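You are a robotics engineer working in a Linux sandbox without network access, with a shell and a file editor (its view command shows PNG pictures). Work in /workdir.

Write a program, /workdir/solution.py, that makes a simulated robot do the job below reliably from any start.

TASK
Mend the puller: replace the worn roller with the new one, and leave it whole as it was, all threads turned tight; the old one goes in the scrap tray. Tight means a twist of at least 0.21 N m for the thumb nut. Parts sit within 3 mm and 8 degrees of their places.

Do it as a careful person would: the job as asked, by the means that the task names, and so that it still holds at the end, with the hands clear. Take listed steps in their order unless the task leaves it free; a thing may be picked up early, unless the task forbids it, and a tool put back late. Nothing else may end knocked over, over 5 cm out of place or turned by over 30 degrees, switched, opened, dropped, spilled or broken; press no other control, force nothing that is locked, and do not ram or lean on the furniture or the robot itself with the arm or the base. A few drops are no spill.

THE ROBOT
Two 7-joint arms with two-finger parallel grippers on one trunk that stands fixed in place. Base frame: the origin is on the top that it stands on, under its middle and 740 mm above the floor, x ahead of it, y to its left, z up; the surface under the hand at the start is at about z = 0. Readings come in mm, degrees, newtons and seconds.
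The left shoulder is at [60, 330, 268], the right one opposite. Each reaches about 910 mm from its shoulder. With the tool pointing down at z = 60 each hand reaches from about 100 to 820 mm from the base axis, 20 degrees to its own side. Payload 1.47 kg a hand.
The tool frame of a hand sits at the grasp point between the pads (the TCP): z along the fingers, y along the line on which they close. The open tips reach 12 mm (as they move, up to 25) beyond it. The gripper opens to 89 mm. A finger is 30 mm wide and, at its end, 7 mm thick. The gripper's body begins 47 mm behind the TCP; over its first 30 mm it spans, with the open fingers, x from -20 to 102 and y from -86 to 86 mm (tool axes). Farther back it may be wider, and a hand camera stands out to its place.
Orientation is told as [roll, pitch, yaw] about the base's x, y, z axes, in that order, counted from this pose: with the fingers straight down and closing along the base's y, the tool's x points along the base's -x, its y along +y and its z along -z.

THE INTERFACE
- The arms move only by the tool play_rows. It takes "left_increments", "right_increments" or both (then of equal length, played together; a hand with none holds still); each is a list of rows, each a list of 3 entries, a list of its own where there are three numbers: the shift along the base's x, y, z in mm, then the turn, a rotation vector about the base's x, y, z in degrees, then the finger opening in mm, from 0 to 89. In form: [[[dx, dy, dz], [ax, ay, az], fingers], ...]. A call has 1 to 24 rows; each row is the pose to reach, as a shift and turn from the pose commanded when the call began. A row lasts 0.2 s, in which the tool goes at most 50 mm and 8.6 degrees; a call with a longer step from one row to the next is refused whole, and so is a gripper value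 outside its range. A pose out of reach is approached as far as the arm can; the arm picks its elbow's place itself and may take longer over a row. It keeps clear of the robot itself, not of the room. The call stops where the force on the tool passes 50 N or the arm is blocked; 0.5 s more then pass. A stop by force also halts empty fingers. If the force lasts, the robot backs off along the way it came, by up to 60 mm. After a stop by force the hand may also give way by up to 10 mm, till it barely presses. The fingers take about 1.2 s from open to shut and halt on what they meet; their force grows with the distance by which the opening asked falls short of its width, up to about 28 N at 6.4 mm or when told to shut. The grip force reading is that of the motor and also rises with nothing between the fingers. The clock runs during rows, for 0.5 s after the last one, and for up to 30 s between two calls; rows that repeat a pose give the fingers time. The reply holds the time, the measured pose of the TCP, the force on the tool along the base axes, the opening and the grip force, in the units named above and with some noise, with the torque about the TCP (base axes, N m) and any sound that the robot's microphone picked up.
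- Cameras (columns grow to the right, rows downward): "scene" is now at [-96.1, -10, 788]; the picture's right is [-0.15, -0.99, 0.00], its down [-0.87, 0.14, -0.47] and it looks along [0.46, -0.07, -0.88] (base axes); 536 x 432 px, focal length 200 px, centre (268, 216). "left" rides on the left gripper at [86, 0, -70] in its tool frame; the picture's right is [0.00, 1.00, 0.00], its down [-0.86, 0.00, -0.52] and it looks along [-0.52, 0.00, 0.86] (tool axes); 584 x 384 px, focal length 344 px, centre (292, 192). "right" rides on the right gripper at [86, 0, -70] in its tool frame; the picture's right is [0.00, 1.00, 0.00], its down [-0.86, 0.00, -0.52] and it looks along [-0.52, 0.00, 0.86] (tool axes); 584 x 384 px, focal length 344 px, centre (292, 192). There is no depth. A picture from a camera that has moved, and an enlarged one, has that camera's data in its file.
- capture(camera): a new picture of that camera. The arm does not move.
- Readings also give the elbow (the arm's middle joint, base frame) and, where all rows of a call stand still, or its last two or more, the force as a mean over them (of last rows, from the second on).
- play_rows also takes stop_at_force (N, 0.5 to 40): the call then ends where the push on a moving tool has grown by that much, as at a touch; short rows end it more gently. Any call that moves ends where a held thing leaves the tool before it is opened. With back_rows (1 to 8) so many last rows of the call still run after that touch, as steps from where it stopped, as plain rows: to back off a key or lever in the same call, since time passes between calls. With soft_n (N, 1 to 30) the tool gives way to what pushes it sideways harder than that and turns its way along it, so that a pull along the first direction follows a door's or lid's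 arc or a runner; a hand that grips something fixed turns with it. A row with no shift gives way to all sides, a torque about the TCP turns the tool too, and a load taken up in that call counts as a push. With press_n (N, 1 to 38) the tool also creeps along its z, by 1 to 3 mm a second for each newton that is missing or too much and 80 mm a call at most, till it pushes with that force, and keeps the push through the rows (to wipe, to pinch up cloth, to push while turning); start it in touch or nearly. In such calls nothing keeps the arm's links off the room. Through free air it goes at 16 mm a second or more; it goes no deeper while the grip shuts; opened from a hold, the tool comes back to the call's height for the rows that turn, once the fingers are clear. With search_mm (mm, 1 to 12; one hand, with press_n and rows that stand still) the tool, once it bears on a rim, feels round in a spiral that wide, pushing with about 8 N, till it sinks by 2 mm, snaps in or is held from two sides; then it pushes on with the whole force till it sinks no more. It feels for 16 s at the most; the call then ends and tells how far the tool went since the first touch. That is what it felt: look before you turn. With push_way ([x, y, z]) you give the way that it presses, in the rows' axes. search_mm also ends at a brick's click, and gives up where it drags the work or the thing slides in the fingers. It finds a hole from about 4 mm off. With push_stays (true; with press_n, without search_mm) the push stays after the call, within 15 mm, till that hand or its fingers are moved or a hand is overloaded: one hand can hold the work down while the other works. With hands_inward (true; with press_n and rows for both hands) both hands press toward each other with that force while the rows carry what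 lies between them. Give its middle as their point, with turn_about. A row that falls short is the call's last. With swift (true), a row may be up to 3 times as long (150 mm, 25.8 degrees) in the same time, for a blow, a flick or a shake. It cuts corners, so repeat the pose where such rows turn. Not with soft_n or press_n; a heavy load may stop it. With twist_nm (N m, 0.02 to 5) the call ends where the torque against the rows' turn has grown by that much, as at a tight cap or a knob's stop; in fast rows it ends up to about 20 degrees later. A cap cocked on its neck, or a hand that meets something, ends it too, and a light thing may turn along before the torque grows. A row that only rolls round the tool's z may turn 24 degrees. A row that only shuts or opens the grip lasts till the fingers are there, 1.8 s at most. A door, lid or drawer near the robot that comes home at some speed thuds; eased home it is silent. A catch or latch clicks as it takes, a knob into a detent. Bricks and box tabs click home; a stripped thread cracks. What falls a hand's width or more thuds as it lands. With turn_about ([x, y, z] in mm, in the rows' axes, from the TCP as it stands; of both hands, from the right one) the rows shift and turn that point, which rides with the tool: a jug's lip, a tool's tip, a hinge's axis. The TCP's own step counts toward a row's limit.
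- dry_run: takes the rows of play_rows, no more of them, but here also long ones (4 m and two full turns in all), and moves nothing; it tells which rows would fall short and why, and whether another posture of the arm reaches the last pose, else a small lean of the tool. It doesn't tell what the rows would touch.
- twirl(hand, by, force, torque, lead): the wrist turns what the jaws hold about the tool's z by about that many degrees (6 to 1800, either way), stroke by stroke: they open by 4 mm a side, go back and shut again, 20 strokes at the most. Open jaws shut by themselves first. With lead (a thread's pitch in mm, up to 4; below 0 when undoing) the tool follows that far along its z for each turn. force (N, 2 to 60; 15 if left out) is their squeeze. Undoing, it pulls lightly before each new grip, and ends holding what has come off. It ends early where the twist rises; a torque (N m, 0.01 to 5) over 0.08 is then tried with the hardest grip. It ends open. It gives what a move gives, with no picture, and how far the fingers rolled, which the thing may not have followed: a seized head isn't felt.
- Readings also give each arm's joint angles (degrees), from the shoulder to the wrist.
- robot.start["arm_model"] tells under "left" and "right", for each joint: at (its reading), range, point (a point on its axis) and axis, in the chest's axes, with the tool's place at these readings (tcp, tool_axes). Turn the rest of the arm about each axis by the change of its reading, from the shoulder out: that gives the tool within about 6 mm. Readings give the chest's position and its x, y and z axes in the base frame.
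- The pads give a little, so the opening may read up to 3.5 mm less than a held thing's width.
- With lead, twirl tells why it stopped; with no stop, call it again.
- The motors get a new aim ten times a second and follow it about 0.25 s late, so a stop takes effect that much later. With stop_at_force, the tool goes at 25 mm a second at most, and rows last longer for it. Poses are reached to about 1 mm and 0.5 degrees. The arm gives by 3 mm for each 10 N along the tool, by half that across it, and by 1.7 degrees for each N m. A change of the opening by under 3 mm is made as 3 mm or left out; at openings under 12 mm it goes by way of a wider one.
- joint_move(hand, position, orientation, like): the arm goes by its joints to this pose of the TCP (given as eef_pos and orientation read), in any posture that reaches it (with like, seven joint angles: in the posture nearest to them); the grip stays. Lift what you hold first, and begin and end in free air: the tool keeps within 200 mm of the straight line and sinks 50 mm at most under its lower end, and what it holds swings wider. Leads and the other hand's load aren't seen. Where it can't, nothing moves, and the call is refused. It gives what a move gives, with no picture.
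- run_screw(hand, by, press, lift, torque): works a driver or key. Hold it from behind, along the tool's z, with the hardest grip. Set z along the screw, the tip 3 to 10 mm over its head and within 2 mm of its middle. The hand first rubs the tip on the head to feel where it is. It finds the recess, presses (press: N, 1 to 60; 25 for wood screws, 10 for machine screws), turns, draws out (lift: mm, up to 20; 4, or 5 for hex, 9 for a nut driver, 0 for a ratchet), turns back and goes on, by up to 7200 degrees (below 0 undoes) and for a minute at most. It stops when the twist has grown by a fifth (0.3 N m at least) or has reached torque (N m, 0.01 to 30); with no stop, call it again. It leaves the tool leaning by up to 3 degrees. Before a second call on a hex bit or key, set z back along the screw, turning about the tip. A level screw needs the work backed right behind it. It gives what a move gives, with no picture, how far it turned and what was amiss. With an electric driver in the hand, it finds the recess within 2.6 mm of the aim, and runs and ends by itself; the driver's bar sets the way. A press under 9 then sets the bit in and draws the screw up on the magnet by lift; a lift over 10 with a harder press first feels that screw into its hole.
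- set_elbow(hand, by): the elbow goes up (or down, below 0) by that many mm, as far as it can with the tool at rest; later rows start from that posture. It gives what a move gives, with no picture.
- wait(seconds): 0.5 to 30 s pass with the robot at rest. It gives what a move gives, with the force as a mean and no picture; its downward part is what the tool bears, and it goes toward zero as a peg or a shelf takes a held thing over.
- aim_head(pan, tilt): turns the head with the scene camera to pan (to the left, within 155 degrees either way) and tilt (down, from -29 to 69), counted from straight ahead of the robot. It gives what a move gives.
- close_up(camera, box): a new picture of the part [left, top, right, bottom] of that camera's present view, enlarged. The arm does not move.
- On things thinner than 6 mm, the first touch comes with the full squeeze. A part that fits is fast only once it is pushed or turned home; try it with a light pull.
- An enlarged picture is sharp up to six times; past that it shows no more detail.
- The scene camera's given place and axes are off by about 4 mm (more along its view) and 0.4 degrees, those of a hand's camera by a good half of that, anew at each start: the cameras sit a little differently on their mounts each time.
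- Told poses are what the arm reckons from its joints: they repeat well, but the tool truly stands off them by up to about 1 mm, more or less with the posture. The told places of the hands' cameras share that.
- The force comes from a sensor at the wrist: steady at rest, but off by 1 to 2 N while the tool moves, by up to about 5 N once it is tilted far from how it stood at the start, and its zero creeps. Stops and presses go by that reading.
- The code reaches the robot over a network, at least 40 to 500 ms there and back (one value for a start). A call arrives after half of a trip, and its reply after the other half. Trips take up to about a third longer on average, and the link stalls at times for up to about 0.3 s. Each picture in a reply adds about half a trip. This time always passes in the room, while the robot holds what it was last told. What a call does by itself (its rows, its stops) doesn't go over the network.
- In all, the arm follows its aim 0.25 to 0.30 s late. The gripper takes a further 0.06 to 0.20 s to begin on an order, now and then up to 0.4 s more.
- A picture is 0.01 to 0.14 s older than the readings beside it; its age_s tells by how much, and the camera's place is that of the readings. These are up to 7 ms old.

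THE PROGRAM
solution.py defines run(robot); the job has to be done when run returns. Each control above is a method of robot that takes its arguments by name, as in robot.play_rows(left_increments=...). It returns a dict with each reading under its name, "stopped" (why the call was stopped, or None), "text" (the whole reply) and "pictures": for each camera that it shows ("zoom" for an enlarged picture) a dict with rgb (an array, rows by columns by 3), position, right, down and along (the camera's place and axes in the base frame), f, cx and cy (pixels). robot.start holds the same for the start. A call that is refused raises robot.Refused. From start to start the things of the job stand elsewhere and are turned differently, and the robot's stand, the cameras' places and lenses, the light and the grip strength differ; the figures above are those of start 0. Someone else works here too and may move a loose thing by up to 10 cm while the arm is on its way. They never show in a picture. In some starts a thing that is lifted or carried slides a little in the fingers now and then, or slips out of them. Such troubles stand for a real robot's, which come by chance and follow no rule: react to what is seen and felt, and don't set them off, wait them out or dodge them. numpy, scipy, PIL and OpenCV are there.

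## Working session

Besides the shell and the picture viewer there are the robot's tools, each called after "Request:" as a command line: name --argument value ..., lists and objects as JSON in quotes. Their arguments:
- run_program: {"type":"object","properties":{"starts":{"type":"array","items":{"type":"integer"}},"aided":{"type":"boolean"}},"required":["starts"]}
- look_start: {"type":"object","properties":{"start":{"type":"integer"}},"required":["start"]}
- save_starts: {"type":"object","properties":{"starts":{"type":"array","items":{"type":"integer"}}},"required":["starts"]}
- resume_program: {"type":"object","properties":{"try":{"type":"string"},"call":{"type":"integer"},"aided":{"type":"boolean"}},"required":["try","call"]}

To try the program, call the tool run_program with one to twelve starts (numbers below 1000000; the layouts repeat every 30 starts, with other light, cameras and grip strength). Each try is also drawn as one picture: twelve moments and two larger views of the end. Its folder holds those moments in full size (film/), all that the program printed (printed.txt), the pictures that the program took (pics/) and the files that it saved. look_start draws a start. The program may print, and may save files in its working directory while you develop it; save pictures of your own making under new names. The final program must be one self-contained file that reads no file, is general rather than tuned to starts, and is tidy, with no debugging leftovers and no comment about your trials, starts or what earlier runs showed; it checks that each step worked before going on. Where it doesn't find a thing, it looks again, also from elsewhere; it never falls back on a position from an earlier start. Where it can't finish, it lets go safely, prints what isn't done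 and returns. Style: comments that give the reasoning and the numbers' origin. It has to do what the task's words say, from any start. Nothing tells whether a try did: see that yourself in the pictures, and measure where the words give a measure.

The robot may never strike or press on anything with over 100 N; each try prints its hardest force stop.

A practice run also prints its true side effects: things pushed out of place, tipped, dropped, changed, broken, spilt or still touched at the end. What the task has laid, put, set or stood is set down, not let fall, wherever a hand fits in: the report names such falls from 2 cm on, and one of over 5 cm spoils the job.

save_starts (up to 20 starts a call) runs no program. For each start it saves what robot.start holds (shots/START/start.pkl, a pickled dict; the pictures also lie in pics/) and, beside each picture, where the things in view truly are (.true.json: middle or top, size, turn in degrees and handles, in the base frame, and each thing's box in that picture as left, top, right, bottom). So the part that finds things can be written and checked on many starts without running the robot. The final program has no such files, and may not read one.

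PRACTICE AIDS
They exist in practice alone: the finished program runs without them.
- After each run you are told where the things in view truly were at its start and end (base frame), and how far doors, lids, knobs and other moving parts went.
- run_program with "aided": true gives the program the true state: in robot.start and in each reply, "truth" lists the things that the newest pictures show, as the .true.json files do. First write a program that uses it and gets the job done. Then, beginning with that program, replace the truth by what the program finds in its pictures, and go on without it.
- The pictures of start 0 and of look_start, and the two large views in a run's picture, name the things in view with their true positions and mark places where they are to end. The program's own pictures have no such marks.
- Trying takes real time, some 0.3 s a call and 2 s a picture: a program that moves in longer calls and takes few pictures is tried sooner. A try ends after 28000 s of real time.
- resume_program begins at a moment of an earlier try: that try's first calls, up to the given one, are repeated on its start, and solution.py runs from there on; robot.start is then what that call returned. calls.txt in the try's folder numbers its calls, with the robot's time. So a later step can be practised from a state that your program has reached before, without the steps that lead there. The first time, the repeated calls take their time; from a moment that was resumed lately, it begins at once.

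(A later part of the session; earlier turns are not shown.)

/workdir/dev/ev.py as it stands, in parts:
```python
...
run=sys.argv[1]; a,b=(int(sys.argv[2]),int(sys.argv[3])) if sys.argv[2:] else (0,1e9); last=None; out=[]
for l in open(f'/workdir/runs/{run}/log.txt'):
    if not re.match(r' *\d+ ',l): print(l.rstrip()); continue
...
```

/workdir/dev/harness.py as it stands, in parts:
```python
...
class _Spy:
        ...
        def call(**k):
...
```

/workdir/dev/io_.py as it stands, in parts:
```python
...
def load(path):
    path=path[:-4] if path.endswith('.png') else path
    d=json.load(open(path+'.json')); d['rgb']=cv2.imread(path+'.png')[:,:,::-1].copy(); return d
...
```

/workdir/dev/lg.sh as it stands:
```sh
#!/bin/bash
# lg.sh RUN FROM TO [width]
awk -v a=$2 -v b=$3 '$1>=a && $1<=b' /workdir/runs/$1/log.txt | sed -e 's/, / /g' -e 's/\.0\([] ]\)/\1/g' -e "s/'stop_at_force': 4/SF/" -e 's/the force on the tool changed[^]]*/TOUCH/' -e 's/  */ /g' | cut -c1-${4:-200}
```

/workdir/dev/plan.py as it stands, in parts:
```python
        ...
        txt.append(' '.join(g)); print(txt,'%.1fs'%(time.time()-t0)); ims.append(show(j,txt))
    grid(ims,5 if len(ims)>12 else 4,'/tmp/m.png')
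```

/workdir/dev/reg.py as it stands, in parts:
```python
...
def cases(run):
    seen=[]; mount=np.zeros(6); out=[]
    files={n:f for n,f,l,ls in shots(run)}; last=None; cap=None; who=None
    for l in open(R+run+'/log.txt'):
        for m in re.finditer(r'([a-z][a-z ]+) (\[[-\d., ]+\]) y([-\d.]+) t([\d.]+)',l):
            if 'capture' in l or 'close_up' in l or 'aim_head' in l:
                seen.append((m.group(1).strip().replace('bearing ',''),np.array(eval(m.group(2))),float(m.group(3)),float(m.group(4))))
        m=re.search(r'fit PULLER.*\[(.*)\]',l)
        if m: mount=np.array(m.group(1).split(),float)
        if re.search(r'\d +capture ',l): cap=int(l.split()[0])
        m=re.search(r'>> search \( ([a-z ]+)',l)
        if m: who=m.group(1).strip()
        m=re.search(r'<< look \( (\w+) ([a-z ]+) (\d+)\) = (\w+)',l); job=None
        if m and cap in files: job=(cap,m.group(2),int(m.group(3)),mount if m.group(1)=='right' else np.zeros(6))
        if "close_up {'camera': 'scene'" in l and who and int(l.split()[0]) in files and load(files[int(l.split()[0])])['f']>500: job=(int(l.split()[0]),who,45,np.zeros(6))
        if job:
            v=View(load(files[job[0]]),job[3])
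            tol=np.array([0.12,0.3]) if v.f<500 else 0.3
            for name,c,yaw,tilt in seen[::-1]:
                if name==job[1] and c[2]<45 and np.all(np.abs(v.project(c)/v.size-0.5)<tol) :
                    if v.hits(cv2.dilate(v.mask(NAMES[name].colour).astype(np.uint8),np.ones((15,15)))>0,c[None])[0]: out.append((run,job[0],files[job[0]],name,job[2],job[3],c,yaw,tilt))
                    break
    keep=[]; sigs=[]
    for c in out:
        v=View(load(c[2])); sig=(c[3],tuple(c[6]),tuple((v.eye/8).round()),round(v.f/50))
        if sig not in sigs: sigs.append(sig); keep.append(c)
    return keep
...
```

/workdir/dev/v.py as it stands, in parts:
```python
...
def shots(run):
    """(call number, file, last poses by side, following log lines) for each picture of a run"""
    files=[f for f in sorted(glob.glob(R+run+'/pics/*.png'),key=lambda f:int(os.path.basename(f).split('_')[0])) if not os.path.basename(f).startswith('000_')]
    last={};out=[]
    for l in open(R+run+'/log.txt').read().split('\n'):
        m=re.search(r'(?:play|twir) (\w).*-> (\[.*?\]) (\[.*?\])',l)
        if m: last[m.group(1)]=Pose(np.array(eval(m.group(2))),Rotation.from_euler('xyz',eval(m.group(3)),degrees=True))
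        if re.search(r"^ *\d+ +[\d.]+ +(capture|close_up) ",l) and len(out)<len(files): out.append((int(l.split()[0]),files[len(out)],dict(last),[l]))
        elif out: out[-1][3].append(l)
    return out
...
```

```bash
cd /workdir && python - <<'E'
import pickle,glob,numpy as np
np.set_printoptions(precision=1,suppress=True,linewidth=200)
for f in sorted(glob.glob('shots/*/start.pkl'),key=lambda f:int(f.split('/')[1])):
    s=pickle.load(open(f,'rb'))
    print(f.split('/')[1], *[np.array(s[k]) for k in ('left_eef_pos','left_joint angles','right_eef_pos','right_joint angles','chest position')])
print(s['arm_model'])
E
sed -n '255,273p' runs/023_start32/calls.txt | tr '\n' ';'
```

```text
0 [382.1  86.2 336.9] [  37.3  -14.5   -0.1  114.2    0.    80.3 -142.8] [ 357.  -161.   376.3] [  64.4  -29.   -25.   116.7  -11.9   90.1 -137.8] [ -0.2  -0.  268.2]
1 [414.9 204.4 296. ] [  38.3  -20.8  -16.   125.6   -5.8   74.6 -155.2] [ 367.3 -134.9  354. ] [  59.3  -23.7  -21.   117.6   -8.2   84.9 -139.4] [ -0.1  -0.1 268. ]
2 [334.5 320.8 378.3] [  54.2  -48.1  -29.3  124.1  -21.6   99.3 -150.1] [317.4 -42.7 392.8] [  41.9  -16.6    5.1  106.8    1.4   89.7 -133.3] [  0.1  -0.  268. ]
3 [365.4 383.5 356. ] [-35.1 -34.5  17.4 125.2   9.8  88.  159. ] [319.3  30.6 381.3] [  48.9   -5.8    5.    98.2    0.5   87.6 -126.1] [  0.   -0.1 267.9]
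4 [367.7 349.1 307.2] [  72.6  -61.2  -45.2  130.7  -39.1   98.9 -140.5] [390.7  29.7 365.2] [  42.9    2.5    4.7   91.5   -0.3   85.9 -132.4] [  0.   -0.1 267.9]
5 [376.7 106.9 384.7] [  49.3  -17.   -11.5  108.2   -3.4   88.5 -141.7] [ 406.7 -221.   331.1] [  77.9  -35.4  -44.4  120.9  -23.9   86.3 -139.1] [  0.   0. 268.]
6 [377.3 105.1 320.6] [  38.3  -17.6   -2.5  119.6   -0.8   78.  -144. ] [ 360.4 -153.3  341.1] [  59.1  -27.7  -21.9  122.4  -10.1   83.6 -139.3] [ -0.   0. 268.]
7 [414.2 207.8 294.2] [  83.4  -36.   -49.9  125.   -27.1   80.9 -135.9] [382.2 -86.2 293.8] [  44.3  -14.6   -6.4  121.2   -1.6   73.3 -141.4] [  0.1   0.  268.2]
8 [403.3 227.7 328.7] [  83.1  -40.5  -46.9  121.6  -28.4   88.8 -135.3] [383.4 -80.8 389.4] [  40.5  -12.2   -2.4  103.3   -0.5   89.1 -141.8] [ -0.    0.2 268. ]
9 [417.  200.  289.7] [  38.4  -19.9  -15.8  125.9   -5.5   73.4 -154.9] [ 424.8 -184.   289.8] [  81.5  -27.8  -49.2  122.9  -21.3   77.  -139.2] [  0.    0.1 267.9]
10 [319.1  28.1 380.8] [  32.5  -15.3   14.1  107.2    3.7   87.6 -134. ] [ 347.5 -404.   371.5] [-54.  -39.5  25.1 123.3  15.7  93.4 146.9] [ -0.1  -0.  267.9]
11 [393.7 243.2 320.3] [  74.1  -39.8  -42.6  125.3  -25.8   86.6 -139.5] [317.  -48.9 368.5] [  42.   -18.3    4.5  112.4    1.5   86.  -133.8] [ -0.1  -0.  268.1]
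12 [386.   65.3 314.9] [  46.4  -11.7   -6.5  115.    -1.4   76.6 -139.8] [ 364.2 -285.7  344.1] [  71.2  -49.1  -38.7  125.9  -28.4   95.4 -139.4] [ -0.1   0.  268.1]
13 [386.6  61.  322.1] [  36.5  -10.8    2.7  113.     0.5   78.  -141. ] [ 388.6 -251.2  330.9] [  73.9  -41.6  -41.7  124.5  -26.2   89.1 -139.4] [  0.  -0. 268.]
14 [372.3 121.9 330.9] [  52.8  -21.   -15.7  120.1   -5.7   80.3 -141. ] [ 420.9 -193.   302.1] [  82.   -30.5  -48.8  122.1  -22.9   79.9 -138.3] [  0.    0.  268.1]
15 [355.5 164.  372.4] [  62.1  -29.4  -23.6  117.9  -11.3   89.4 -138.6] [ 371.5 -123.5  378.4] [  58.7  -20.8  -19.8  111.6   -6.9   88.2 -139.7] [  0.1  -0.1 268. ]
16 [362.  287.4 319.7] [  62.9  -46.7  -36.5  131.   -25.7   89.5 -143.8] [462.7 -25.9 314.5] [  24.6    5.    13.1   96.9   -1.2   78.2 -141.9] [  0.1  -0.  268.1]
17 [337.  199.5 354.2] [  68.3  -39.7  -28.5  125.4  -17.8   90.7 -134.6] [383.3 -79.5 390. ] [  39.9  -12.2   -1.7  103.2   -0.5   89.  -141.7] [ -0.   0. 268.]
18 [368.2 132.4 386. ] [  59.6  -22.4  -20.7  111.4   -7.7   89.7 -139.6] [ 417.8 -198.2  306.9] [  81.1  -31.5  -47.9  122.   -23.2   81.1 -138.4] [ -0.1  -0.1 268.1]
19 [336.1 201.3 381.3] [  63.5  -37.1  -24.8  120.5  -14.7   93.9 -137.6] [381.6 -88.4 343.1] [  46.1  -15.    -7.8  113.4   -2.    81.4 -141.2] [  0.1   0.  268.1]
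20 [378.7 265.7 312.6] [  33.9  -31.9  -17.2  130.8   -9.1   80.1 -159.3] [ 434.5 -160.   295.3] [  86.2  -23.6  -52.2  119.   -19.    76.7 -139. ] [  0.   -0.1 268.1]
21 [322.1 223.  383.1] [  65.3  -42.6  -25.6  122.6  -17.2   96.8 -136.2] [502.8 -47.3 338.8] [   7.5   10.6   28.4   87.1   -5.1   83.6 -143.9] [ -0.   -0.1 267.9]
22 [420.8 193.1 314.3] [  38.6  -18.9  -15.1  121.1   -4.9   77.2 -154.6] [ 366.8 -137.2  306.4] [  55.6  -24.3  -19.3  126.2   -8.    77.  -140.2] [ -0.2  -0.2 268. ]
23 [339.6 195.3 368.3] [  62.7  -36.4  -24.7  122.5  -14.3   91.2 -137.9] [ 377.4 -104.1  327.8] [  47.4  -17.7  -10.1  118.3   -3.1   79.2 -141.7] [  0.1   0.1 267.9]
24 [386.1  66.5 352.8] [  46.3  -11.5   -6.6  108.6   -1.3   82.8 -139.9] [ 328.6 -214.1  356.2] [  61.4  -40.9  -24.6  126.9  -15.8   91.2 -137.9] [ -0.    0.1 268.1]
25 [359.7 154.9 330.5] [  63.1  -29.   -25.2  124.4  -12.    82.4 -137.6] [ 373.1 -121.4  314.2] [  56.8  -21.4  -19.2  122.7   -7.1   77.7 -139.6] [  0.1   0.2 268.2]
26 [336.8 200.  359.9] [  62.8  -37.8  -25.   124.6  -15.1   90.6 -137.6] [ 371.6 -122.9  319.3] [  56.7  -21.8  -19.1  122.2   -7.1   78.6 -139.6] [ -0.   -0.1 267.9]
27 [444.7 128.3 292.3] [  48.    -9.1  -18.8  115.6   -3.1   72.9 -149.8] [ 359.9 -153.1  387.5] [  64.9  -27.1  -24.9  113.6  -11.1   91.4 -137.8] [  0.    0.1 267.7]
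28 [365.8 138.3 386.7] [  60.4  -23.5  -21.6  111.8   -8.    90.3 -139.4] [ 359.5 -156.8  316.6] [  61.5  -29.2  -24.6  126.9  -11.9   80.1 -138.1] [  0.2  -0.1 267.9]
29 [367.6 132.8 375.6] [  60.3  -23.   -21.2  113.5   -8.2   88.2 -139.2] [ 411.1 -212.8  322.4] [  79.   -33.9  -45.6  121.2  -23.7   84.5 -138.8] [ -0.    0.1 268.1]
32 [333.6 320.  384.6] [  63.2  -51.4  -32.2  122.2  -25.4  103.1 -144.5] [387.6 -57.6 338.7] [  36.1  -10.3    3.3  109.8    0.6   80.5 -140.8] [ -0.   -0.1 268.1]
34 [373.3 343.2 297.3] [  72.9  -60.3  -46.6  131.6  -39.5   96.6 -140.2] [463.1  10.8 356. ] [  30.8   10.7   10.8   82.9   -1.9   86.5 -138.4] [ -0.1  -0.  267.9]
{'left': {'at': [72.93, -60.29, -46.6, 131.64, -39.47, 96.65, -140.2], 'range': [[-175.0, 175.0], [-116.0, 118.0], [-175.0, 175.0], [-3.0, 181.0], [-175.0, 175.0], [-95.0, 178.0], [-175.0, 175.0]], 'point': [[60.0, 330.0, 0.0], [60.0, 330.0, 0.0], [-14.7, 573.3, 145.2], [27.0, 567.4, 176.6], [314.5, 392.0, 275.9], [314.5, 392.0, 275.9], [373.0, 343.4, 179.0]], 'axis': [[0.0, 0.0, -1.0], [0.9559, 0.2936, 0.0], [0.255, -0.8303, -0.4955], [0.5511, 0.5459, -0.6311], [-0.7632, 0.6356, -0.1166], [0.6399, 0.7685, 0.0002], [-0.0009, 0.0004, 1.0]], 'slides': [False, False, False, False, False, False, False], 'tcp': [373.2, 343.3, 29.2], 'tool_axes': [[-1.0, -0.0003, -0.0009], [-0.0003, 1.0, -0.0004], [0.0009, -0.0004, -1.0]]}, 'right': {'at': [30.82, 10.74, 10.78, 82.9, -1.89, 86.55, -138.41], 'range': [[-175.0, 175.0], [-116.0, 118.0], [-175.0, 175.0], [-3.0, 181.0], [-175.0, 175.0], [-95.0, 178.0], [-175.0, 175.0]], 'point': [[60.0, -330.0, 0.0], [60.0, -330.0, 0.0], [106.9, -302.0, 287.9], [145.4, -267.6, 278.3], [406.6, -39.9, 335.0], [406.6, -39.9, 335.0], [463.4, 10.6, 238.0]], 'axis': [[0.0, 0.0, 1.0], [-0.5123, 0.8588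, 0.0], [0.1601, 0.0955, 0.9825], [-0.661, 0.7496, 0.0349], [0.7473, 0.6618, -0.0602], [-0.6629, 0.7487, 0.0019], [-0.0012, 0.0014, -1.0]], 'slides': [False, False, False, False, False, False, False], 'tcp': [463.2, 10.8, 88.2], 'tool_axes': [[-1.0, 0.0012, 0.0012], [0.0012, 1.0, 0.0014], [-0.0012, 0.0014, -1.0]]}}
255 555.8 s capture;256 557.4 s dry_run;257 560.7 s play_rows;258 562.2 s play_rows;259 562.5 s capture;260 564.2 s dry_run;261 567.5 s play_rows;262 567.9 s capture;263 569.2 s dry_run;264 572.9 s play_rows;265 573.3 s capture;266 574.9 s dry_run;267 577.7 s play_rows;268 578.9 s play_rows;269 579.2 s capture;270 582.6 s play_rows;271 588.3 s play_rows;272 591.2 s play_rows;273 593.0 s joint_move;
```

```bash
cd /workdir && ls runs/023_start32/pics | head -12; cat > /tmp/f.py <<'E'
import sys,glob,os,cv2,numpy as np
# montage by call number for runs without a log: f.py RUN COLS call...
run=sys.argv[1]; calls=[int(a) for a in sys.argv[3:]]
files=[f for f in sorted(glob.glob('/workdir/runs/'+run+'/pics/*.png'),key=lambda f:int(os.path.basename(f).split('_')[0])) if not os.path.basename(f).startswith('000_')]
ns=[int(l.split()[0]) for l in open('/workdir/runs/'+run+'/calls.txt') if l.split()[-1] in('capture','close_up')]
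ims=[]
for n,f in zip(ns,files):
    if n in calls:
        im=cv2.resize(cv2.imread(f),(438,288)); cv2.putText(im,str(n),(3,16),0,0.6,(0,0,255),2); ims.append(im)
c=int(sys.argv[2])
while len(ims)%c: ims.append(0*ims[0])
cv2.imwrite('/tmp/m.png',np.vstack([np.hstack(ims[i:i+c]) for i in range(0,len(ims),c)]))
E
grep -v play_rows runs/023_start32/calls.txt | awk '$1<275{printf "%s:%s ",$1,substr($4,1,5)}'
```

```text
000_left.json
000_left.png
000_right.json
000_right.png
000_scene.json
000_scene.png
012_scene.json
012_scene.png
013_zoom.json
013_zoom.png
015_scene.json
015_scene.png
3:joint 6:joint 7:aim_h 8:captu 9:close 10:aim_h 11:captu 12:close 13:close 14:aim_h 15:captu 16:close 17:close 18:aim_h 19:captu 20:close 21:close 22:joint 23:dry_r 26:captu 27:dry_r 29:captu 30:dry_r 32:captu 80:dry_r 85:captu 89:joint 90:aim_h 91:captu 92:close 93:close 94:close 95:close 96:close 97:close 98:close 99:close 147:dry_r 158:dry_r 171:captu 176:captu 177:dry_r 180:captu 181:close 184:captu 185:close 192:captu 193:close 202:captu 203:joint 207:joint 208:joint 218:captu 219:close 228:captu 229:dry_r 232:captu 235:captu 241:captu 247:captu 248:dry_r 251:captu 252:dry_r 255:captu 256:dry_r 259:captu 260:dry_r 262:captu 263:dry_r 265:captu 266:dry_r 269:captu 273:joint 274:aim_h 
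```

```bash
cd /workdir && python /tmp/f.py 023_start32 4 85 91 92 93 94 95 96 97 98 99 251 255 259 262 265 269 287 290 293 310
```

```text
(no output)
```

View /tmp/m.png

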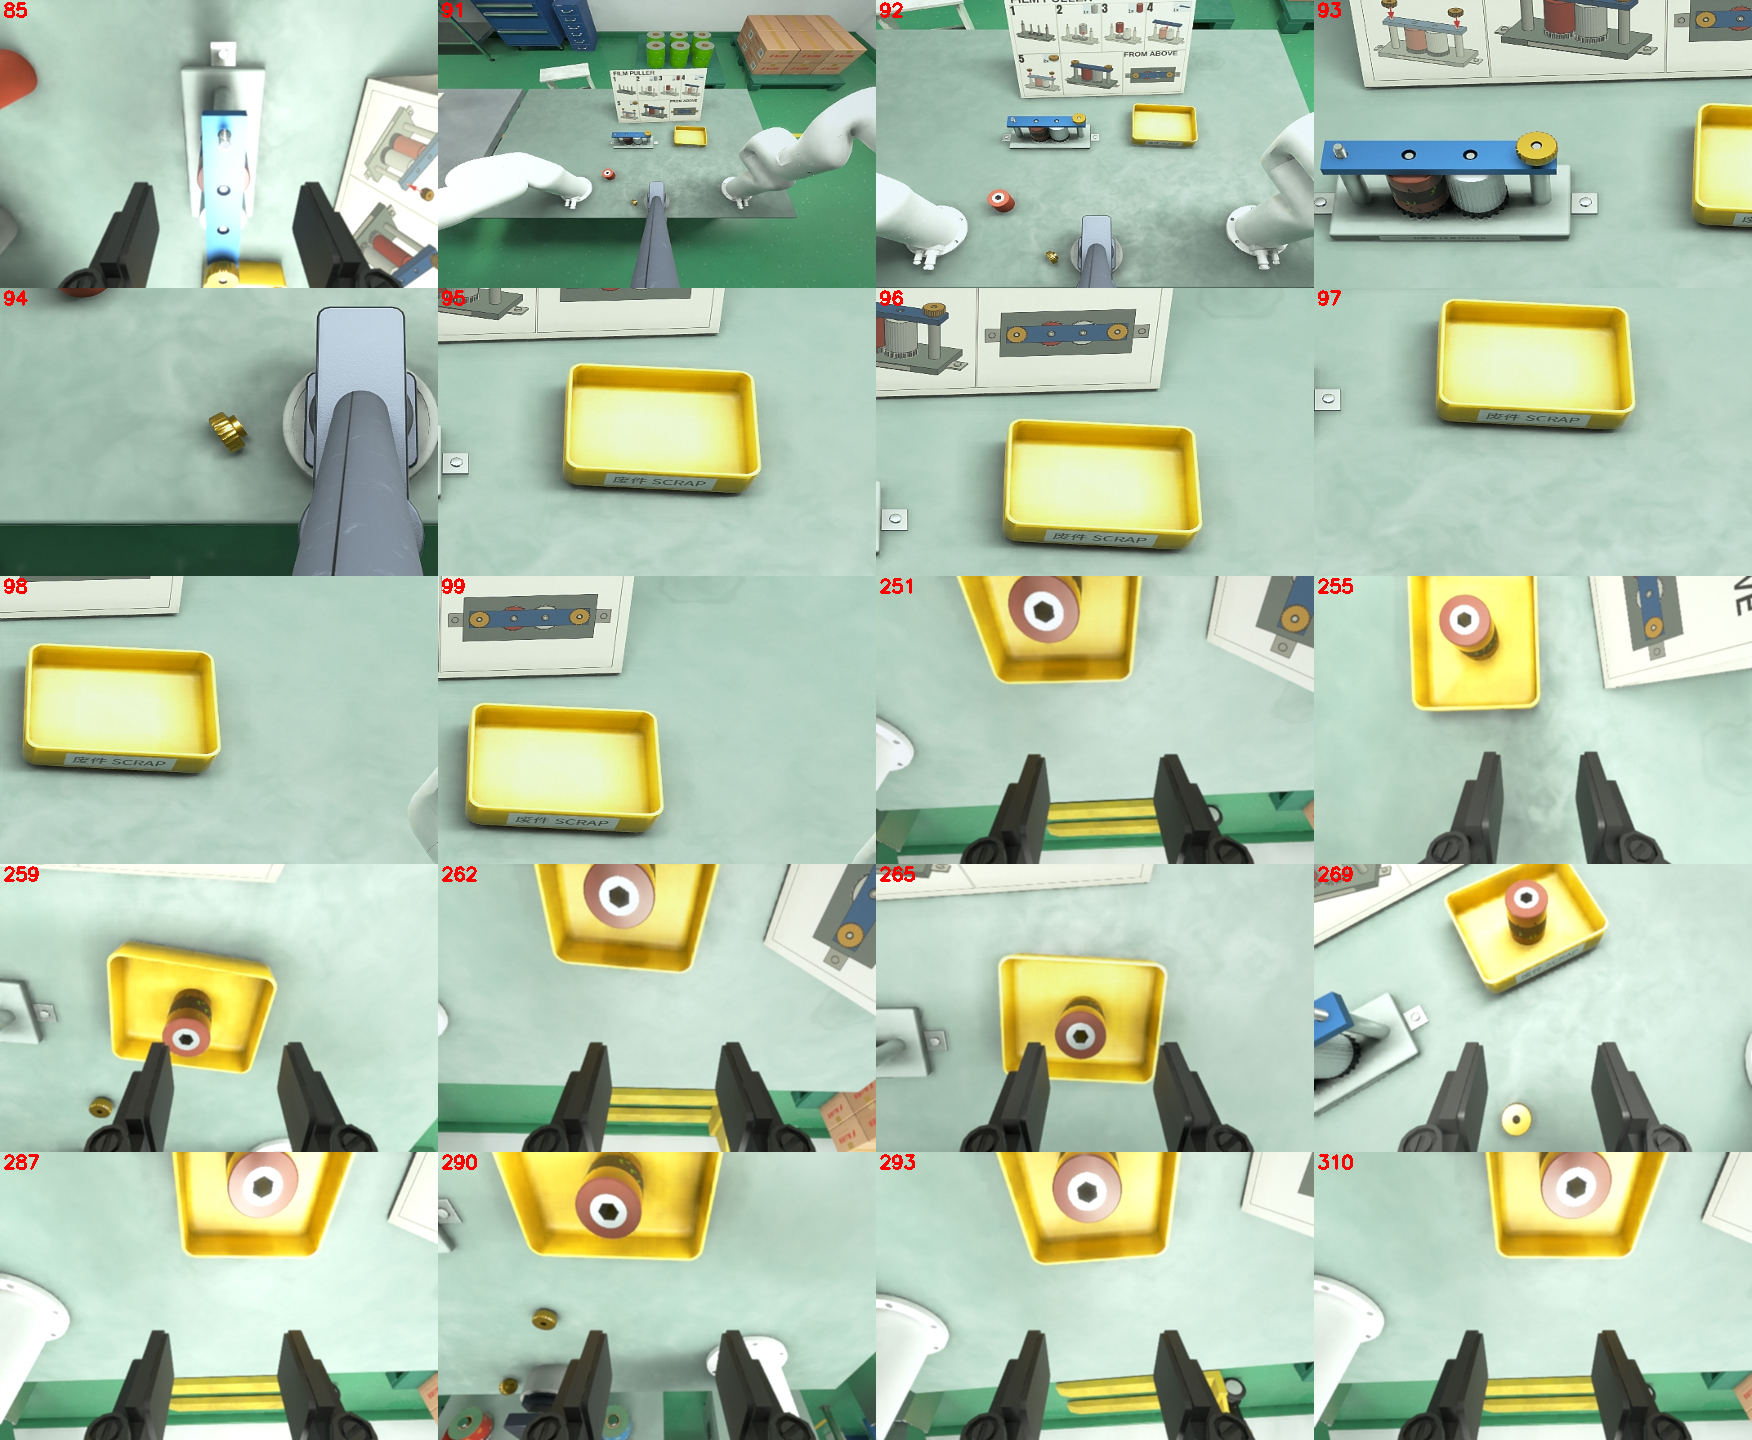

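```bash
cd /workdir && cat runs/02[02]_*/log.txt | grep -o "\['[^]]*\]$" | sed 's/[-0-9.]\+/#/g' | sort | uniq -c | sort -rn | head -20 | cut -c1-260; cat runs/02[02]_*/log.txt | grep " dry " | cut -c18- | sed 's/[-0-9.]\+/#/g' | sort | uniq -c | sort -rn | head -12 | cut -c1-260; dev/lg.sh 022_start6 330 345 250
```

```text
    449 ['hardest press of base, trunk or arm so far: # N', 'stops so far: #']
     27 ['heard: thud']
     25 ['stopped in row # (right hand): the torque grew by the amount asked; the commanded pose is now the measured one']
     24 ['fingers rolled: #', 'strokes: #', 'stopped: the twist at the wrist rose to the torque asked for']
      9 ['the right forearm leant on something, up to # N', 'hardest press of base, trunk or arm so far: # N', 'stops so far: #', 'stopped in row # (right hand): the arm was blocked (forearm on something outside); the commanded pose is now the measured one']
      7 ['stopped in row # (right hand): the held thing left the tool; the commanded pose is now the measured one']
      7 ['hardest press of base, trunk or arm so far: # N', 'stops so far: #', "stopped in row # (right hand): the force on the tool changed by as much as was asked; the commanded pose now lies on the row's line, as far along as t"]
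      7 ['hardest press of base, trunk or arm so far: # N', 'stops so far: #', "stopped in row # (right hand): the force on the tool changed by as much as was asked; the commanded pose now lies on the row's line, as far along as "]
      4 ['right hand out of reach, approached as far as the arm can: row # (row #: joint # at its end (# is at the shoulder); short by # mm and # degrees)']
      3 ['heard: thud', 'stopped in row # (right hand): the held thing left the tool; the commanded pose is now the measured one']
      2 ['the right forearm leant on something, up to # N', 'hardest press of base, trunk or arm so far: # N', 'stops so far: #']
      2 ['heard: thud, thud']
      2 ['hardest press of base, trunk or arm so far: # N', 'stops so far: #', 'stopped in row # (right hand): the torque grew by the amount asked; the commanded pose is now the measured one']
      2 ['hardest press of base, trunk or arm so far: # N', 'stops so far: #', 'stopped in row # (right hand): the held thing left the tool; the commanded pose is now the measured one']
      2 ['hardest press of base, trunk or arm so far: # N', 'stops so far: #', 'fingers rolled: #', 'strokes: #', 'stopped: the twist at the wrist rose to the torque asked for']
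      2 ['hardest press of base, trunk or arm so far: # N', 'stops so far: #', "stopped in row # (left hand): the force on the tool changed by as much as was asked; the commanded pose now lies on the row's line, as far along as th"]
      1 ['the right forearm leant on something, up to # N', 'hardest press of base, trunk or arm so far: # N', 'stops so far: #', 'stopped in row # (right hand): the arm was blocked; the commanded pose is now the measured one']
      1 ['right hand out of reach, approached as far as the arm can: row # (row #: the arm is stretched; short by # mm and # degrees)']
      1 ['right hand out of reach, approached as far as the arm can: row # (row #: joint # at its end (# is at the shoulder); short by # mm and # degrees']
      1 ['heard: thud, thud', 'stopped in row # (right hand): the held thing left the tool; the commanded pose is now the measured one']
    703  right every row is in reach
     49  right right hand would fall short: row #, #, #, #, # (row #: the arm would meet the robot's body; short by # mm and # degrees; no clear posture reaches the last pose from here)
     27  right right hand would fall short: row #, # (row #: the arm would meet the robot's body; short by # mm and # degrees; no clear posture reaches the last pose from here)
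     27  left every row is in reach
     25  right right hand would fall short: row #, #, #, # (row #: the arm would meet the robot's body; short by # mm and # degrees; no clear posture reaches the last pose from here)
     21  right right hand would fall short: row #, #, # (row #: the arm would meet the robot's body; short by # mm and # degrees; no clear posture reaches the last pose from here)
     20  right right hand would fall short: row #, #, #, #, #, # (row #: the arm would meet the robot's body; short by # mm and # degrees; no clear posture reaches the last pose from here)
     13  right right hand would fall short: row #, #, #, #, #, #, #, #, # (row #: joint #, # at its end (# is at the shoulder); short by # mm and # degrees; another posture of the arm reaches the last pose)
     13  right right hand would fall short: row #, #, #, #, #, #, # (row #: the arm would meet the robot's body; short by # mm and # degrees; another posture of the arm reaches the last pose)
     13  right right hand would fall short: row # (row #: the arm would meet the robot's body; short by # mm and # degrees; another posture of the arm reaches the last pose)
     11  right right hand would fall short: row #, #, #, #, #, #, # (row #: the arm would meet the robot's body; short by # mm and # degrees; no clear posture reaches the last pose from here)
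      9  right right hand would fall short: row # (row #: the arm would meet the robot's body; short by # mm and # degrees; no clear posture reaches the last pose from here)
 330 605.9 play r 18 [-0 -0 -26.3] [0 0 0] 0 {SF.0} -> [362.9 18.7 45.1] [3.4 65.2 -89.7] F [-0.5 -0.6 -2.3] M -0.11 w 29.6 j137 [-30 42 -34] ['the right forearm leant on something up to 43 N' 'hardest press of base trunk or arm so far: 42 N' 'stops 
 330 605.9 << sink (right <358.74 16.26 24.16 y-93 t65.0> 12 5) = 20.94
 330 605.9 << set_down ( right <358.74 16.26 24.16 y-93 t65.0>) = False
 331 605.9 dry right every row is in reach
 332 607.9 play r 6 [0 0 101.1] [-0 -0 -0] 0 -> [363.4 18.3 146.4] [3.4 65.2 -89.7] F [-0.3 -1.2 -2.6] M -0.08 w 29.6 j137 [-47 62 -13] ['hardest press of base trunk or arm so far: 42 N' 'stops so far: 2']
 333 609.2 play r 3 [-5.6 -42.2 -0.1] [-0.1 1.4 -3.5] 0 -> [357.4 -23.5 146.3] [-0.4 65.1 -96.7] F [-0.3 -0.8 -2.3] M -0.07 w 29.6 j137 [-57 63 -8] ['hardest press of base trunk or arm so far: 42 N' 'stops so far: 2']
 333 609.2 land [-0. 0.13 0.14]
 333 609.2 >> set_down ( right <357.40 -23.63 24.16 y-96.3 t65.0>)
 334 614 play r 20 [-0 -0 -127] [0 0 0] 0 {SF.0} -> [359.3 -22.5 53.5] [1.8 65 -94.4] F [-0.3 -0.7 -1.9] M -0.06 w 29.6 j137 [-39 42 -35] ['the right forearm leant on something up to 51 N' 'hardest press of base trunk or arm so far: 49 N' 'stops so f
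 335 614.8 play r 1 [-0 -0.1 0] [0 0 0] 0 -> [359.2 -22.6 53.6] [1.7 65.1 -94.5] F [-0.4 -0.6 -1.9] M -0.08 w 29.6 j137 [-39 42 -35] ['hardest press of base trunk or arm so far: 49 N' 'stops so far: 3']
 336 615.9 play r 18 [-0 -0 -34.3] [0 0 0] 0 {SF.0} -> [361.3 -21.7 52.6] [3.6 65 -92.6] F [-0.5 -0.9 -2.1] M -0.09 w 29.6 j137 [-39 42 -36] ['the right forearm leant on something up to 54 N' 'hardest press of base trunk or arm so far: 50 N' 'stops s
 337 616.8 play r 1 [-0.1 -0.1 0] [0 0 0] 0 -> [361.3 -21.7 52.6] [3.7 65.1 -92.5] F [-0.6 -0.7 -2.1] M -0.1 w 29.6 j137 [-39 42 -36] ['hardest press of base trunk or arm so far: 50 N' 'stops so far: 4']
 338 617.9 play r 18 [-0 -0 -33.4] [0 0 0] 0 {SF.0} -> [363.1 -21.1 52.6] [5.3 65.1 -90.9] F [-0.4 -1.1 -2.2] M -0.08 w 29.6 j137 [-39 42 -36] ['the right forearm leant on something up to 46 N' 'hardest press of base trunk or arm so far: 50 N' 'stops
 338 617.9 << sink (right <357.40 -23.63 24.16 y-96.3 t65.0> 12 5) = 28.44
 338 617.9 << set_down ( right <357.40 -23.63 24.16 y-96.3 t65.0>) = False
 339 617.9 dry right every row is in reach
 340 619.8 play r 5 [-0 -0 93.6] [0 -0 -0] 0 -> [362.9 -21.3 146.2] [5.2 65.1 -91] F [-0.7 -0.5 -2.4] M -0.11 w 29.6 j137 [-55 62 -11] ['hardest press of base trunk or arm so far: 50 N' 'stops so far: 5']
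 341 621.5 play r 5 [-3.1 77.4 -0] [-0.1 2.2 5.5] 0 -> [360.1 56.3 146.3] [-0.1 65 -90.4] F [-0.5 -0.5 -2.3] M -0.12 w 29.6 j137 [-40 63 -10] ['hardest press of base trunk or arm so far: 50 N' 'stops so far: 5']
 341 621.5 land [0.18 0.08 0.14]
 341 621.5 >> set_down ( right <359.92 56.22 24.16 y-90.2 t65.0>)
 342 628.1 play r 20 [-0 -0 -127] [0 0 0] 0 {SF.0} -> [366.1 59.2 51.5] [1.9 65.3 -88.2] F [-0.4 -0.6 -2.5] M -0.1 w 29.6 j137 [-25 44 -27] ['the right forearm leant on something up to 58 N' 'hardest press of base trunk or arm so far: 57 N' 'stops so
 343 629 play r 1 [-0.1 -0.1 0] [0 0 0] 0 -> [366.2 59 51.1] [1.8 65.3 -88.3] F [-0.6 -0.7 -2.6] M -0.13 w 29.6 j137 [-25 44 -27] ['hardest press of base trunk or arm so far: 57 N' 'stops so far: 6']
 344 631.4 play r 18 [-0 -0 -32.3] [0 0 0] 0 {SF.0} -> [366.9 61.5 38.3] [3.6 65.6 -86.4] F [-0.3 -0.6 -2.5] M -0.09 w 29.6 j137 [-23 43 -30] ['the right forearm leant on something up to 58 N' 'hardest press of base trunk or arm so far: 57 N' 'stops 
 345 632.2 play r 1 [-0 -0.1 0] [0 0 0] 0 -> [366.9 61.6 38.4] [3.6 65.6 -86.4] F [-0.3 -0.4 -2.5] M -0.08 w 29.6 j137 [-23 43 -30] ['hardest press of base trunk or arm so far: 57 N' 'stops so far: 7']
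```

```bash
cd /workdir && ls runs/022_start6/film; grep -n "calibrate\|scrap tray \[\|leaflet \[" runs/022_start6/log.txt | head -5 | cut -c1-600; dev/lg.sh 022_start6 318 329 200;  dev/lg.sh 022_start6 346 360 200
```

```text
00_0s.png
01_66s.png
02_196s.png
03_358s.png
04_596s.png
05_819s.png
06_1003s.png
07_1363s.png
08_1593s.png
09_1696s.png
10_2006s.png
11_2262s.png
40:  22   26.6 >> calibrate ( right)
46:  27   39.3    capture {'camera': 'right'} scrap tray [260.0, -260.0, 20.0] y-94.0 t0; film puller leaflet [555.0, -30.0, 133.0] y-90.0 t0
842: 360  658.7    capture {'camera': 'right'} thumb nut [283.0, 12.0, 14.0] y-116.0 t90; worn roller [261.0, -263.0, 26.0] y-1.0 t90; scrap tray [262.0, -259.0, 20.0] y-92.0 t0
 318 579.8 capture {'camera': 'right'} 
 318 579.8 fit NUT <294.81 164.42 16.00 y-4.1 t0.0> q0.69 
 318 579.8 fit NUT <175.50 38.88 16.00 y0.6 t0.0> q0.66 
 318 579.8 fit NUT <298.92 174.54 16.00 y-7.3 t0.0> q0.52 
 318 579.8 fit NUT <177.85 49.16 16.00 y-2.6 t0.0> q0.47 
 318 579.8 fit NUT <297.39 154.75 16.00 y-6.9 t0.0> q0.31 
 318 579.8 fit EDGE <296.06 166.38 30.40 y-134.8 t0.0> q0.69 
 318 579.8 fit EDGE <177.56 49.48 30.40 y143.4 t0.0> q0.33 
 318 579.8 fit EDGE <181.37 39.96 30.40 y-21.6 t0.0> q0.51 
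 318 579.8 fit EDGE <170.66 41.54 30.40 y138.2 t0.0> q0.59 
 318 579.8 fit UPSIDE <293.11 161.78 16.00 y-9.8 t0.0> q0.97 
 318 579.8 << look ( right thumb nut 130) = True
 319 581.7 play r 1 [0.9 -0.3 0] [0 -0 -0] 50.2335 -> [317.6 197.9 180] [0 -15 -123.8] F [0.3 1.1 0] M -0.01 w 50 j137 [35 51 24] 
 319 581.7 land [ 0.24 0.01 -0.33]
 320 586.6 play r 3 [-15.2 -22.7 -101.9] [0 0 0] 50.2335 {SF.0} -> [301.9 174.7 78.4] [0 -15 -123.8] F [0.4 1.1 0.1] M -0.02 w 50 j137 [28 51 28] 
 320 586.6 << sink (right <302.12 175.20 78.33 y-123.9 t15.0>) = -0.07
 321 586.6 capture {'camera': 'right'} 
 321 586.6 fit NUT <296.00 166.28 16.00 y-10.5 t0.0> q0.79 
 321 586.6 fit EDGE <297.13 168.35 30.40 y-149.3 t0.0> q0.62 
 321 586.6 fit EDGE <288.80 154.75 30.40 y59.9 t0.0> q0.48 
 321 586.6 fit EDGE <299.05 179.70 30.40 y139.5 t0.0> q0.47 
 321 586.6 fit EDGE <279.95 164.88 30.40 y-19.4 t0.0> q0.15 
 321 586.6 fit UPSIDE <293.10 161.98 16.00 y-2.7 t0.0> q0.92 
 321 586.6 << look ( right thumb nut 20) = True
 322 587.8 play r 1 [-0.1 0.2 0] [-0 0 -0] 50.2335 -> [301.8 174.9 78.6] [0 -15 -123.8] F [0.3 1 0] M -0.02 w 50 j137 [28 51 28] 
 322 587.8 land [-0.31 -0.5 0.27]
 322 587.8 << approach ( thumb nut right 240 -15) = True
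 323 591.3 play r 7 [-7.2 -10.8 -48.3] [0 0 0] 50.2335 {SF.0} -> [294.6 164 30.1] [0 -15 -123.8] F [0.4 1.6 0.3] M -0.01 w 50 j137 [27 50 30] 
 323 591.3 << sink (right <294.89 164.65 30.03 y-123.9 t15.0> 5) = -0.12
 324 592.7 play r 1 [0 0 0] [0 0 0] 0 -> [294.5 164 29.9] [0 -15 -123.8] F [0.6 1.4 0.3] M -0.02 w 29.6 j137 [27 50 30] 
 324 592.7 << pick ( thumb nut) = right
 324 592.7 >> put_down ( right)
 325 592.7 dry right every row is in reach
 326 595.7 play r 6 [-0 -0 116.1] [-0 0 -0] 0 -> [294.5 164.4 145.7] [-0.1 -15 -123.8] F [0.1 1 -1] M -0.01 w 29.6 j137 [25 56 28] 
 327 598.8 play r 12 [64 -148.2 0.1] [76.7 -25.6 25.6] 0 -> [358.2 16 146] [0.2 65.2 -92.9] F [-0.2 -0.8 -2.3] M -0.09 w 29.6 j137 [-49 63 -12] 
 327 598.8 land [-0.54 -0.26 -0.16]
 327 598.8 >> set_down ( right <358.74 16.26 24.16 y-93 t65.0>)
 328 603.9 play r 20 [-0 -0 -127] [0 0 0] 0 {SF.0} -> [361.1 17.8 45.5] [1.8 65.1 -91.3] F [-0.6 -0.8 -2.4] M -0.12 w 29.6 j137 [-31 42 -33] ['the right forearm leant on something up to 46 N' 'hardest
 329 604.8 play r 1 [-0.1 -0.1 0] [0 0 0] 0 -> [361.2 17.8 45.5] [1.8 65.1 -91.3] F [-0.3 -0.6 -2.5] M -0.08 w 29.6 j137 [-31 42 -33] ['hardest press of base trunk or arm so far: 39 N' 'stops so far: 
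 346 634.8 play r 18 [-0 -0 -19.1] [0 0 0] 0 {SF.0} -> [372.5 64 51.3] [5.7 65.9 -84.3] F [-0.4 -1 -2.4] M -0.1 w 29.6 j137 [-24 44 -28] ['the right forearm leant on something up to 59 N' 'hardest pre
 346 634.8 << sink (right <359.92 56.22 24.16 y-90.2 t65.0> 12 5) = 27.14
 346 634.8 << set_down ( right <359.92 56.22 24.16 y-90.2 t65.0>) = False
 347 634.8 dry right every row is in reach
 348 636.6 play r 5 [0 0 94.9] [-0 0 -0] 0 -> [372.2 63.6 145.8] [5.5 65.9 -84.4] F [-0.4 -0.7 -2.5] M -0.1 w 29.6 j137 [-38 62 -10] ['hardest press of base trunk or arm so far: 58 N' 'stops so far: 8
 349 638.6 play r 7 [-9.5 -100.4 0.1] [-0 2.6 -46.4] 0 -> [362.8 -36.8 146.1] [-0.2 65 -136.1] F [-1.5 -1.6 -1.1] M -0.01 w 29.6 j137 [-8 54 -24] ['hardest press of base trunk or arm so far: 58 N' 'st
 349 638.6 land [-0.12 -0.26 -0.06]
 349 638.6 >> set_down ( right <362.92 -36.54 24.16 y-135.9 t65.0>)
 350 643.8 play r 20 [-0 -0 -127] [0 0 0] 0 {SF.0} -> [361.4 -35.7 43.6] [-0.1 65.1 -135.8] F [-1.8 -1.8 -1] M -0.01 w 29.6 j137 [5 35 -35] ['the right forearm leant on something up to 45 N' 'hardest 
 351 644.6 play r 1 [-0.3 -0.3 0] [0 0 0] 0 -> [361.4 -35.7 43.7] [-0.1 65.2 -135.7] F [-1.5 -2.2 -1.3] M 0.05 w 29.6 j137 [5 35 -35] ['the right forearm leant on something up to 6 N' 'hardest press o
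 352 645.6 play r 18 [-0 -0 -24.4] [0 0 0] 0 {SF.0} -> [360.8 -35.4 44.4] [0.2 65.3 -135.3] F [-1.8 -1.8 -1.2] M -0.02 w 29.6 j137 [5 34 -35] ['the right forearm leant on something up to 53 N' 'hardes
 352 645.6 << sink (right <362.92 -36.54 24.16 y-135.9 t65.0> 12 5) = 20.24
 352 645.6 << set_down ( right <362.92 -36.54 24.16 y-135.9 t65.0>) = False
 353 645.6 dry right every row is in reach
 354 647.5 play r 6 [0 -0 101.8] [0 -0 -0] 0 -> [360.9 -35.1 145.8] [0.2 65.2 -135.3] F [-1.3 -2 -1.1] M 0.03 w 29.6 j137 [-7 54 -24] ['the right forearm leant on something up to 4 N' 'hardest press o
 355 649.8 play r 8 [0.1 131.6 0.1] [-0.2 0.2 47.8] 0 -> [360.8 96.2 145.8] [0.2 65 -87.8] F [0 -0.6 -2.2] M -0.05 w 29.6 j137 [-32 63 -14] ['hardest press of base trunk or arm so far: 58 N' 'stops so
 355 649.8 land [-0.16 -0.04 -0.36]
 355 649.8 >> set_down ( right <360.96 96.24 24.16 y-87.7 t65.0>)
 356 653.1 play r 20 [-0 -0 -126.9] [0 0 0] 0 {SF.0} -> [360.9 96 74] [0.2 65.1 -87.8] F [-0.3 -0.8 -2.2] M -0.08 w 0 j137 [-22 49 -24] ['hardest press of base trunk or arm so far: 58 N' 'stops so far
 356 653.1 !! sink Dropped (thumb nut)
 356 653.1 !! set_down Dropped (thumb nut)
 356 653.1 !! put_down Dropped (thumb nut)
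 356 653.1 !! fetch Dropped (thumb nut)
 356 653.1 !! offer Dropped (thumb nut)
 356 653.1 !! screw_on Dropped (thumb nut)
 357 654.7 play r 1 [0 0 0] [0 0 0] 64 -> [361 96.1 73.9] [0.2 65 -87.8] F [-0.2 -0.7 -2] M -0.07 w 63.6 j137 [-21 49 -24] ['hardest press of base trunk or arm so far: 58 N' 'stops so far: 10']
 358 656.2 play r 4 [0 0 106] [-0 -0 0] 64 -> [361.1 96.2 180.7] [0.3 65 -87.8] F [-0.2 -0.6 -1.8] M -0.08 w 63.6 j137 [-39 72 -11] ['hardest press of base trunk or arm so far: 58 N' 'stops so far: 10
 358 656.2 >> inspect ( thumb nut)
 359 658.7 play r 9 [-131.1 -13.6 0] [-65.1 -1.1 -1.9] 64 -> [230.6 82.3 180.1] [-0.1 0 -90.2] F [0.1 0.5 0] M -0.04 w 63.6 j137 [-20 96 3] ['hardest press of base trunk or arm so far: 58 N' 'stops so
 359 658.7 land [ 0.79 -0.15 0.1 ]
 360 658.7 capture {'camera': 'right'} thumb nut [283 12 14] y-116 t90; worn roller [261 -263 26] y-1 t90; scrap tray [262 -259 20] y-92 t0
 360 658.7 fit Shapebrass <229.65 82.41 109.84 y90 t0.0> q0.39 
 360 658.7 fit Shapebrass <229.70 82.44 113.74 y90 t0.0> q0.28 
 360 658.7 fit Shapebrass <229.71 82.42 117.58 y95.6 t0.0> q0.33 
 360 658.7 fit Shapebrass <229.60 82.44 120.15 y90 t0.0> q0.19 
 360 658.7 fit Shapebrass <229.42 82.51 127.49 y89.9 t0.0> q0.31 
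 360 658.7 fit Shapebrass <229.62 82.50 129.49 y90 t0.0> q0.27 
 360 658.7 fit Shapebrass <229.34 82.42 133.04 y90 t0.0> q0.22 
 360 658.7 >> search ( thumb nut)
```

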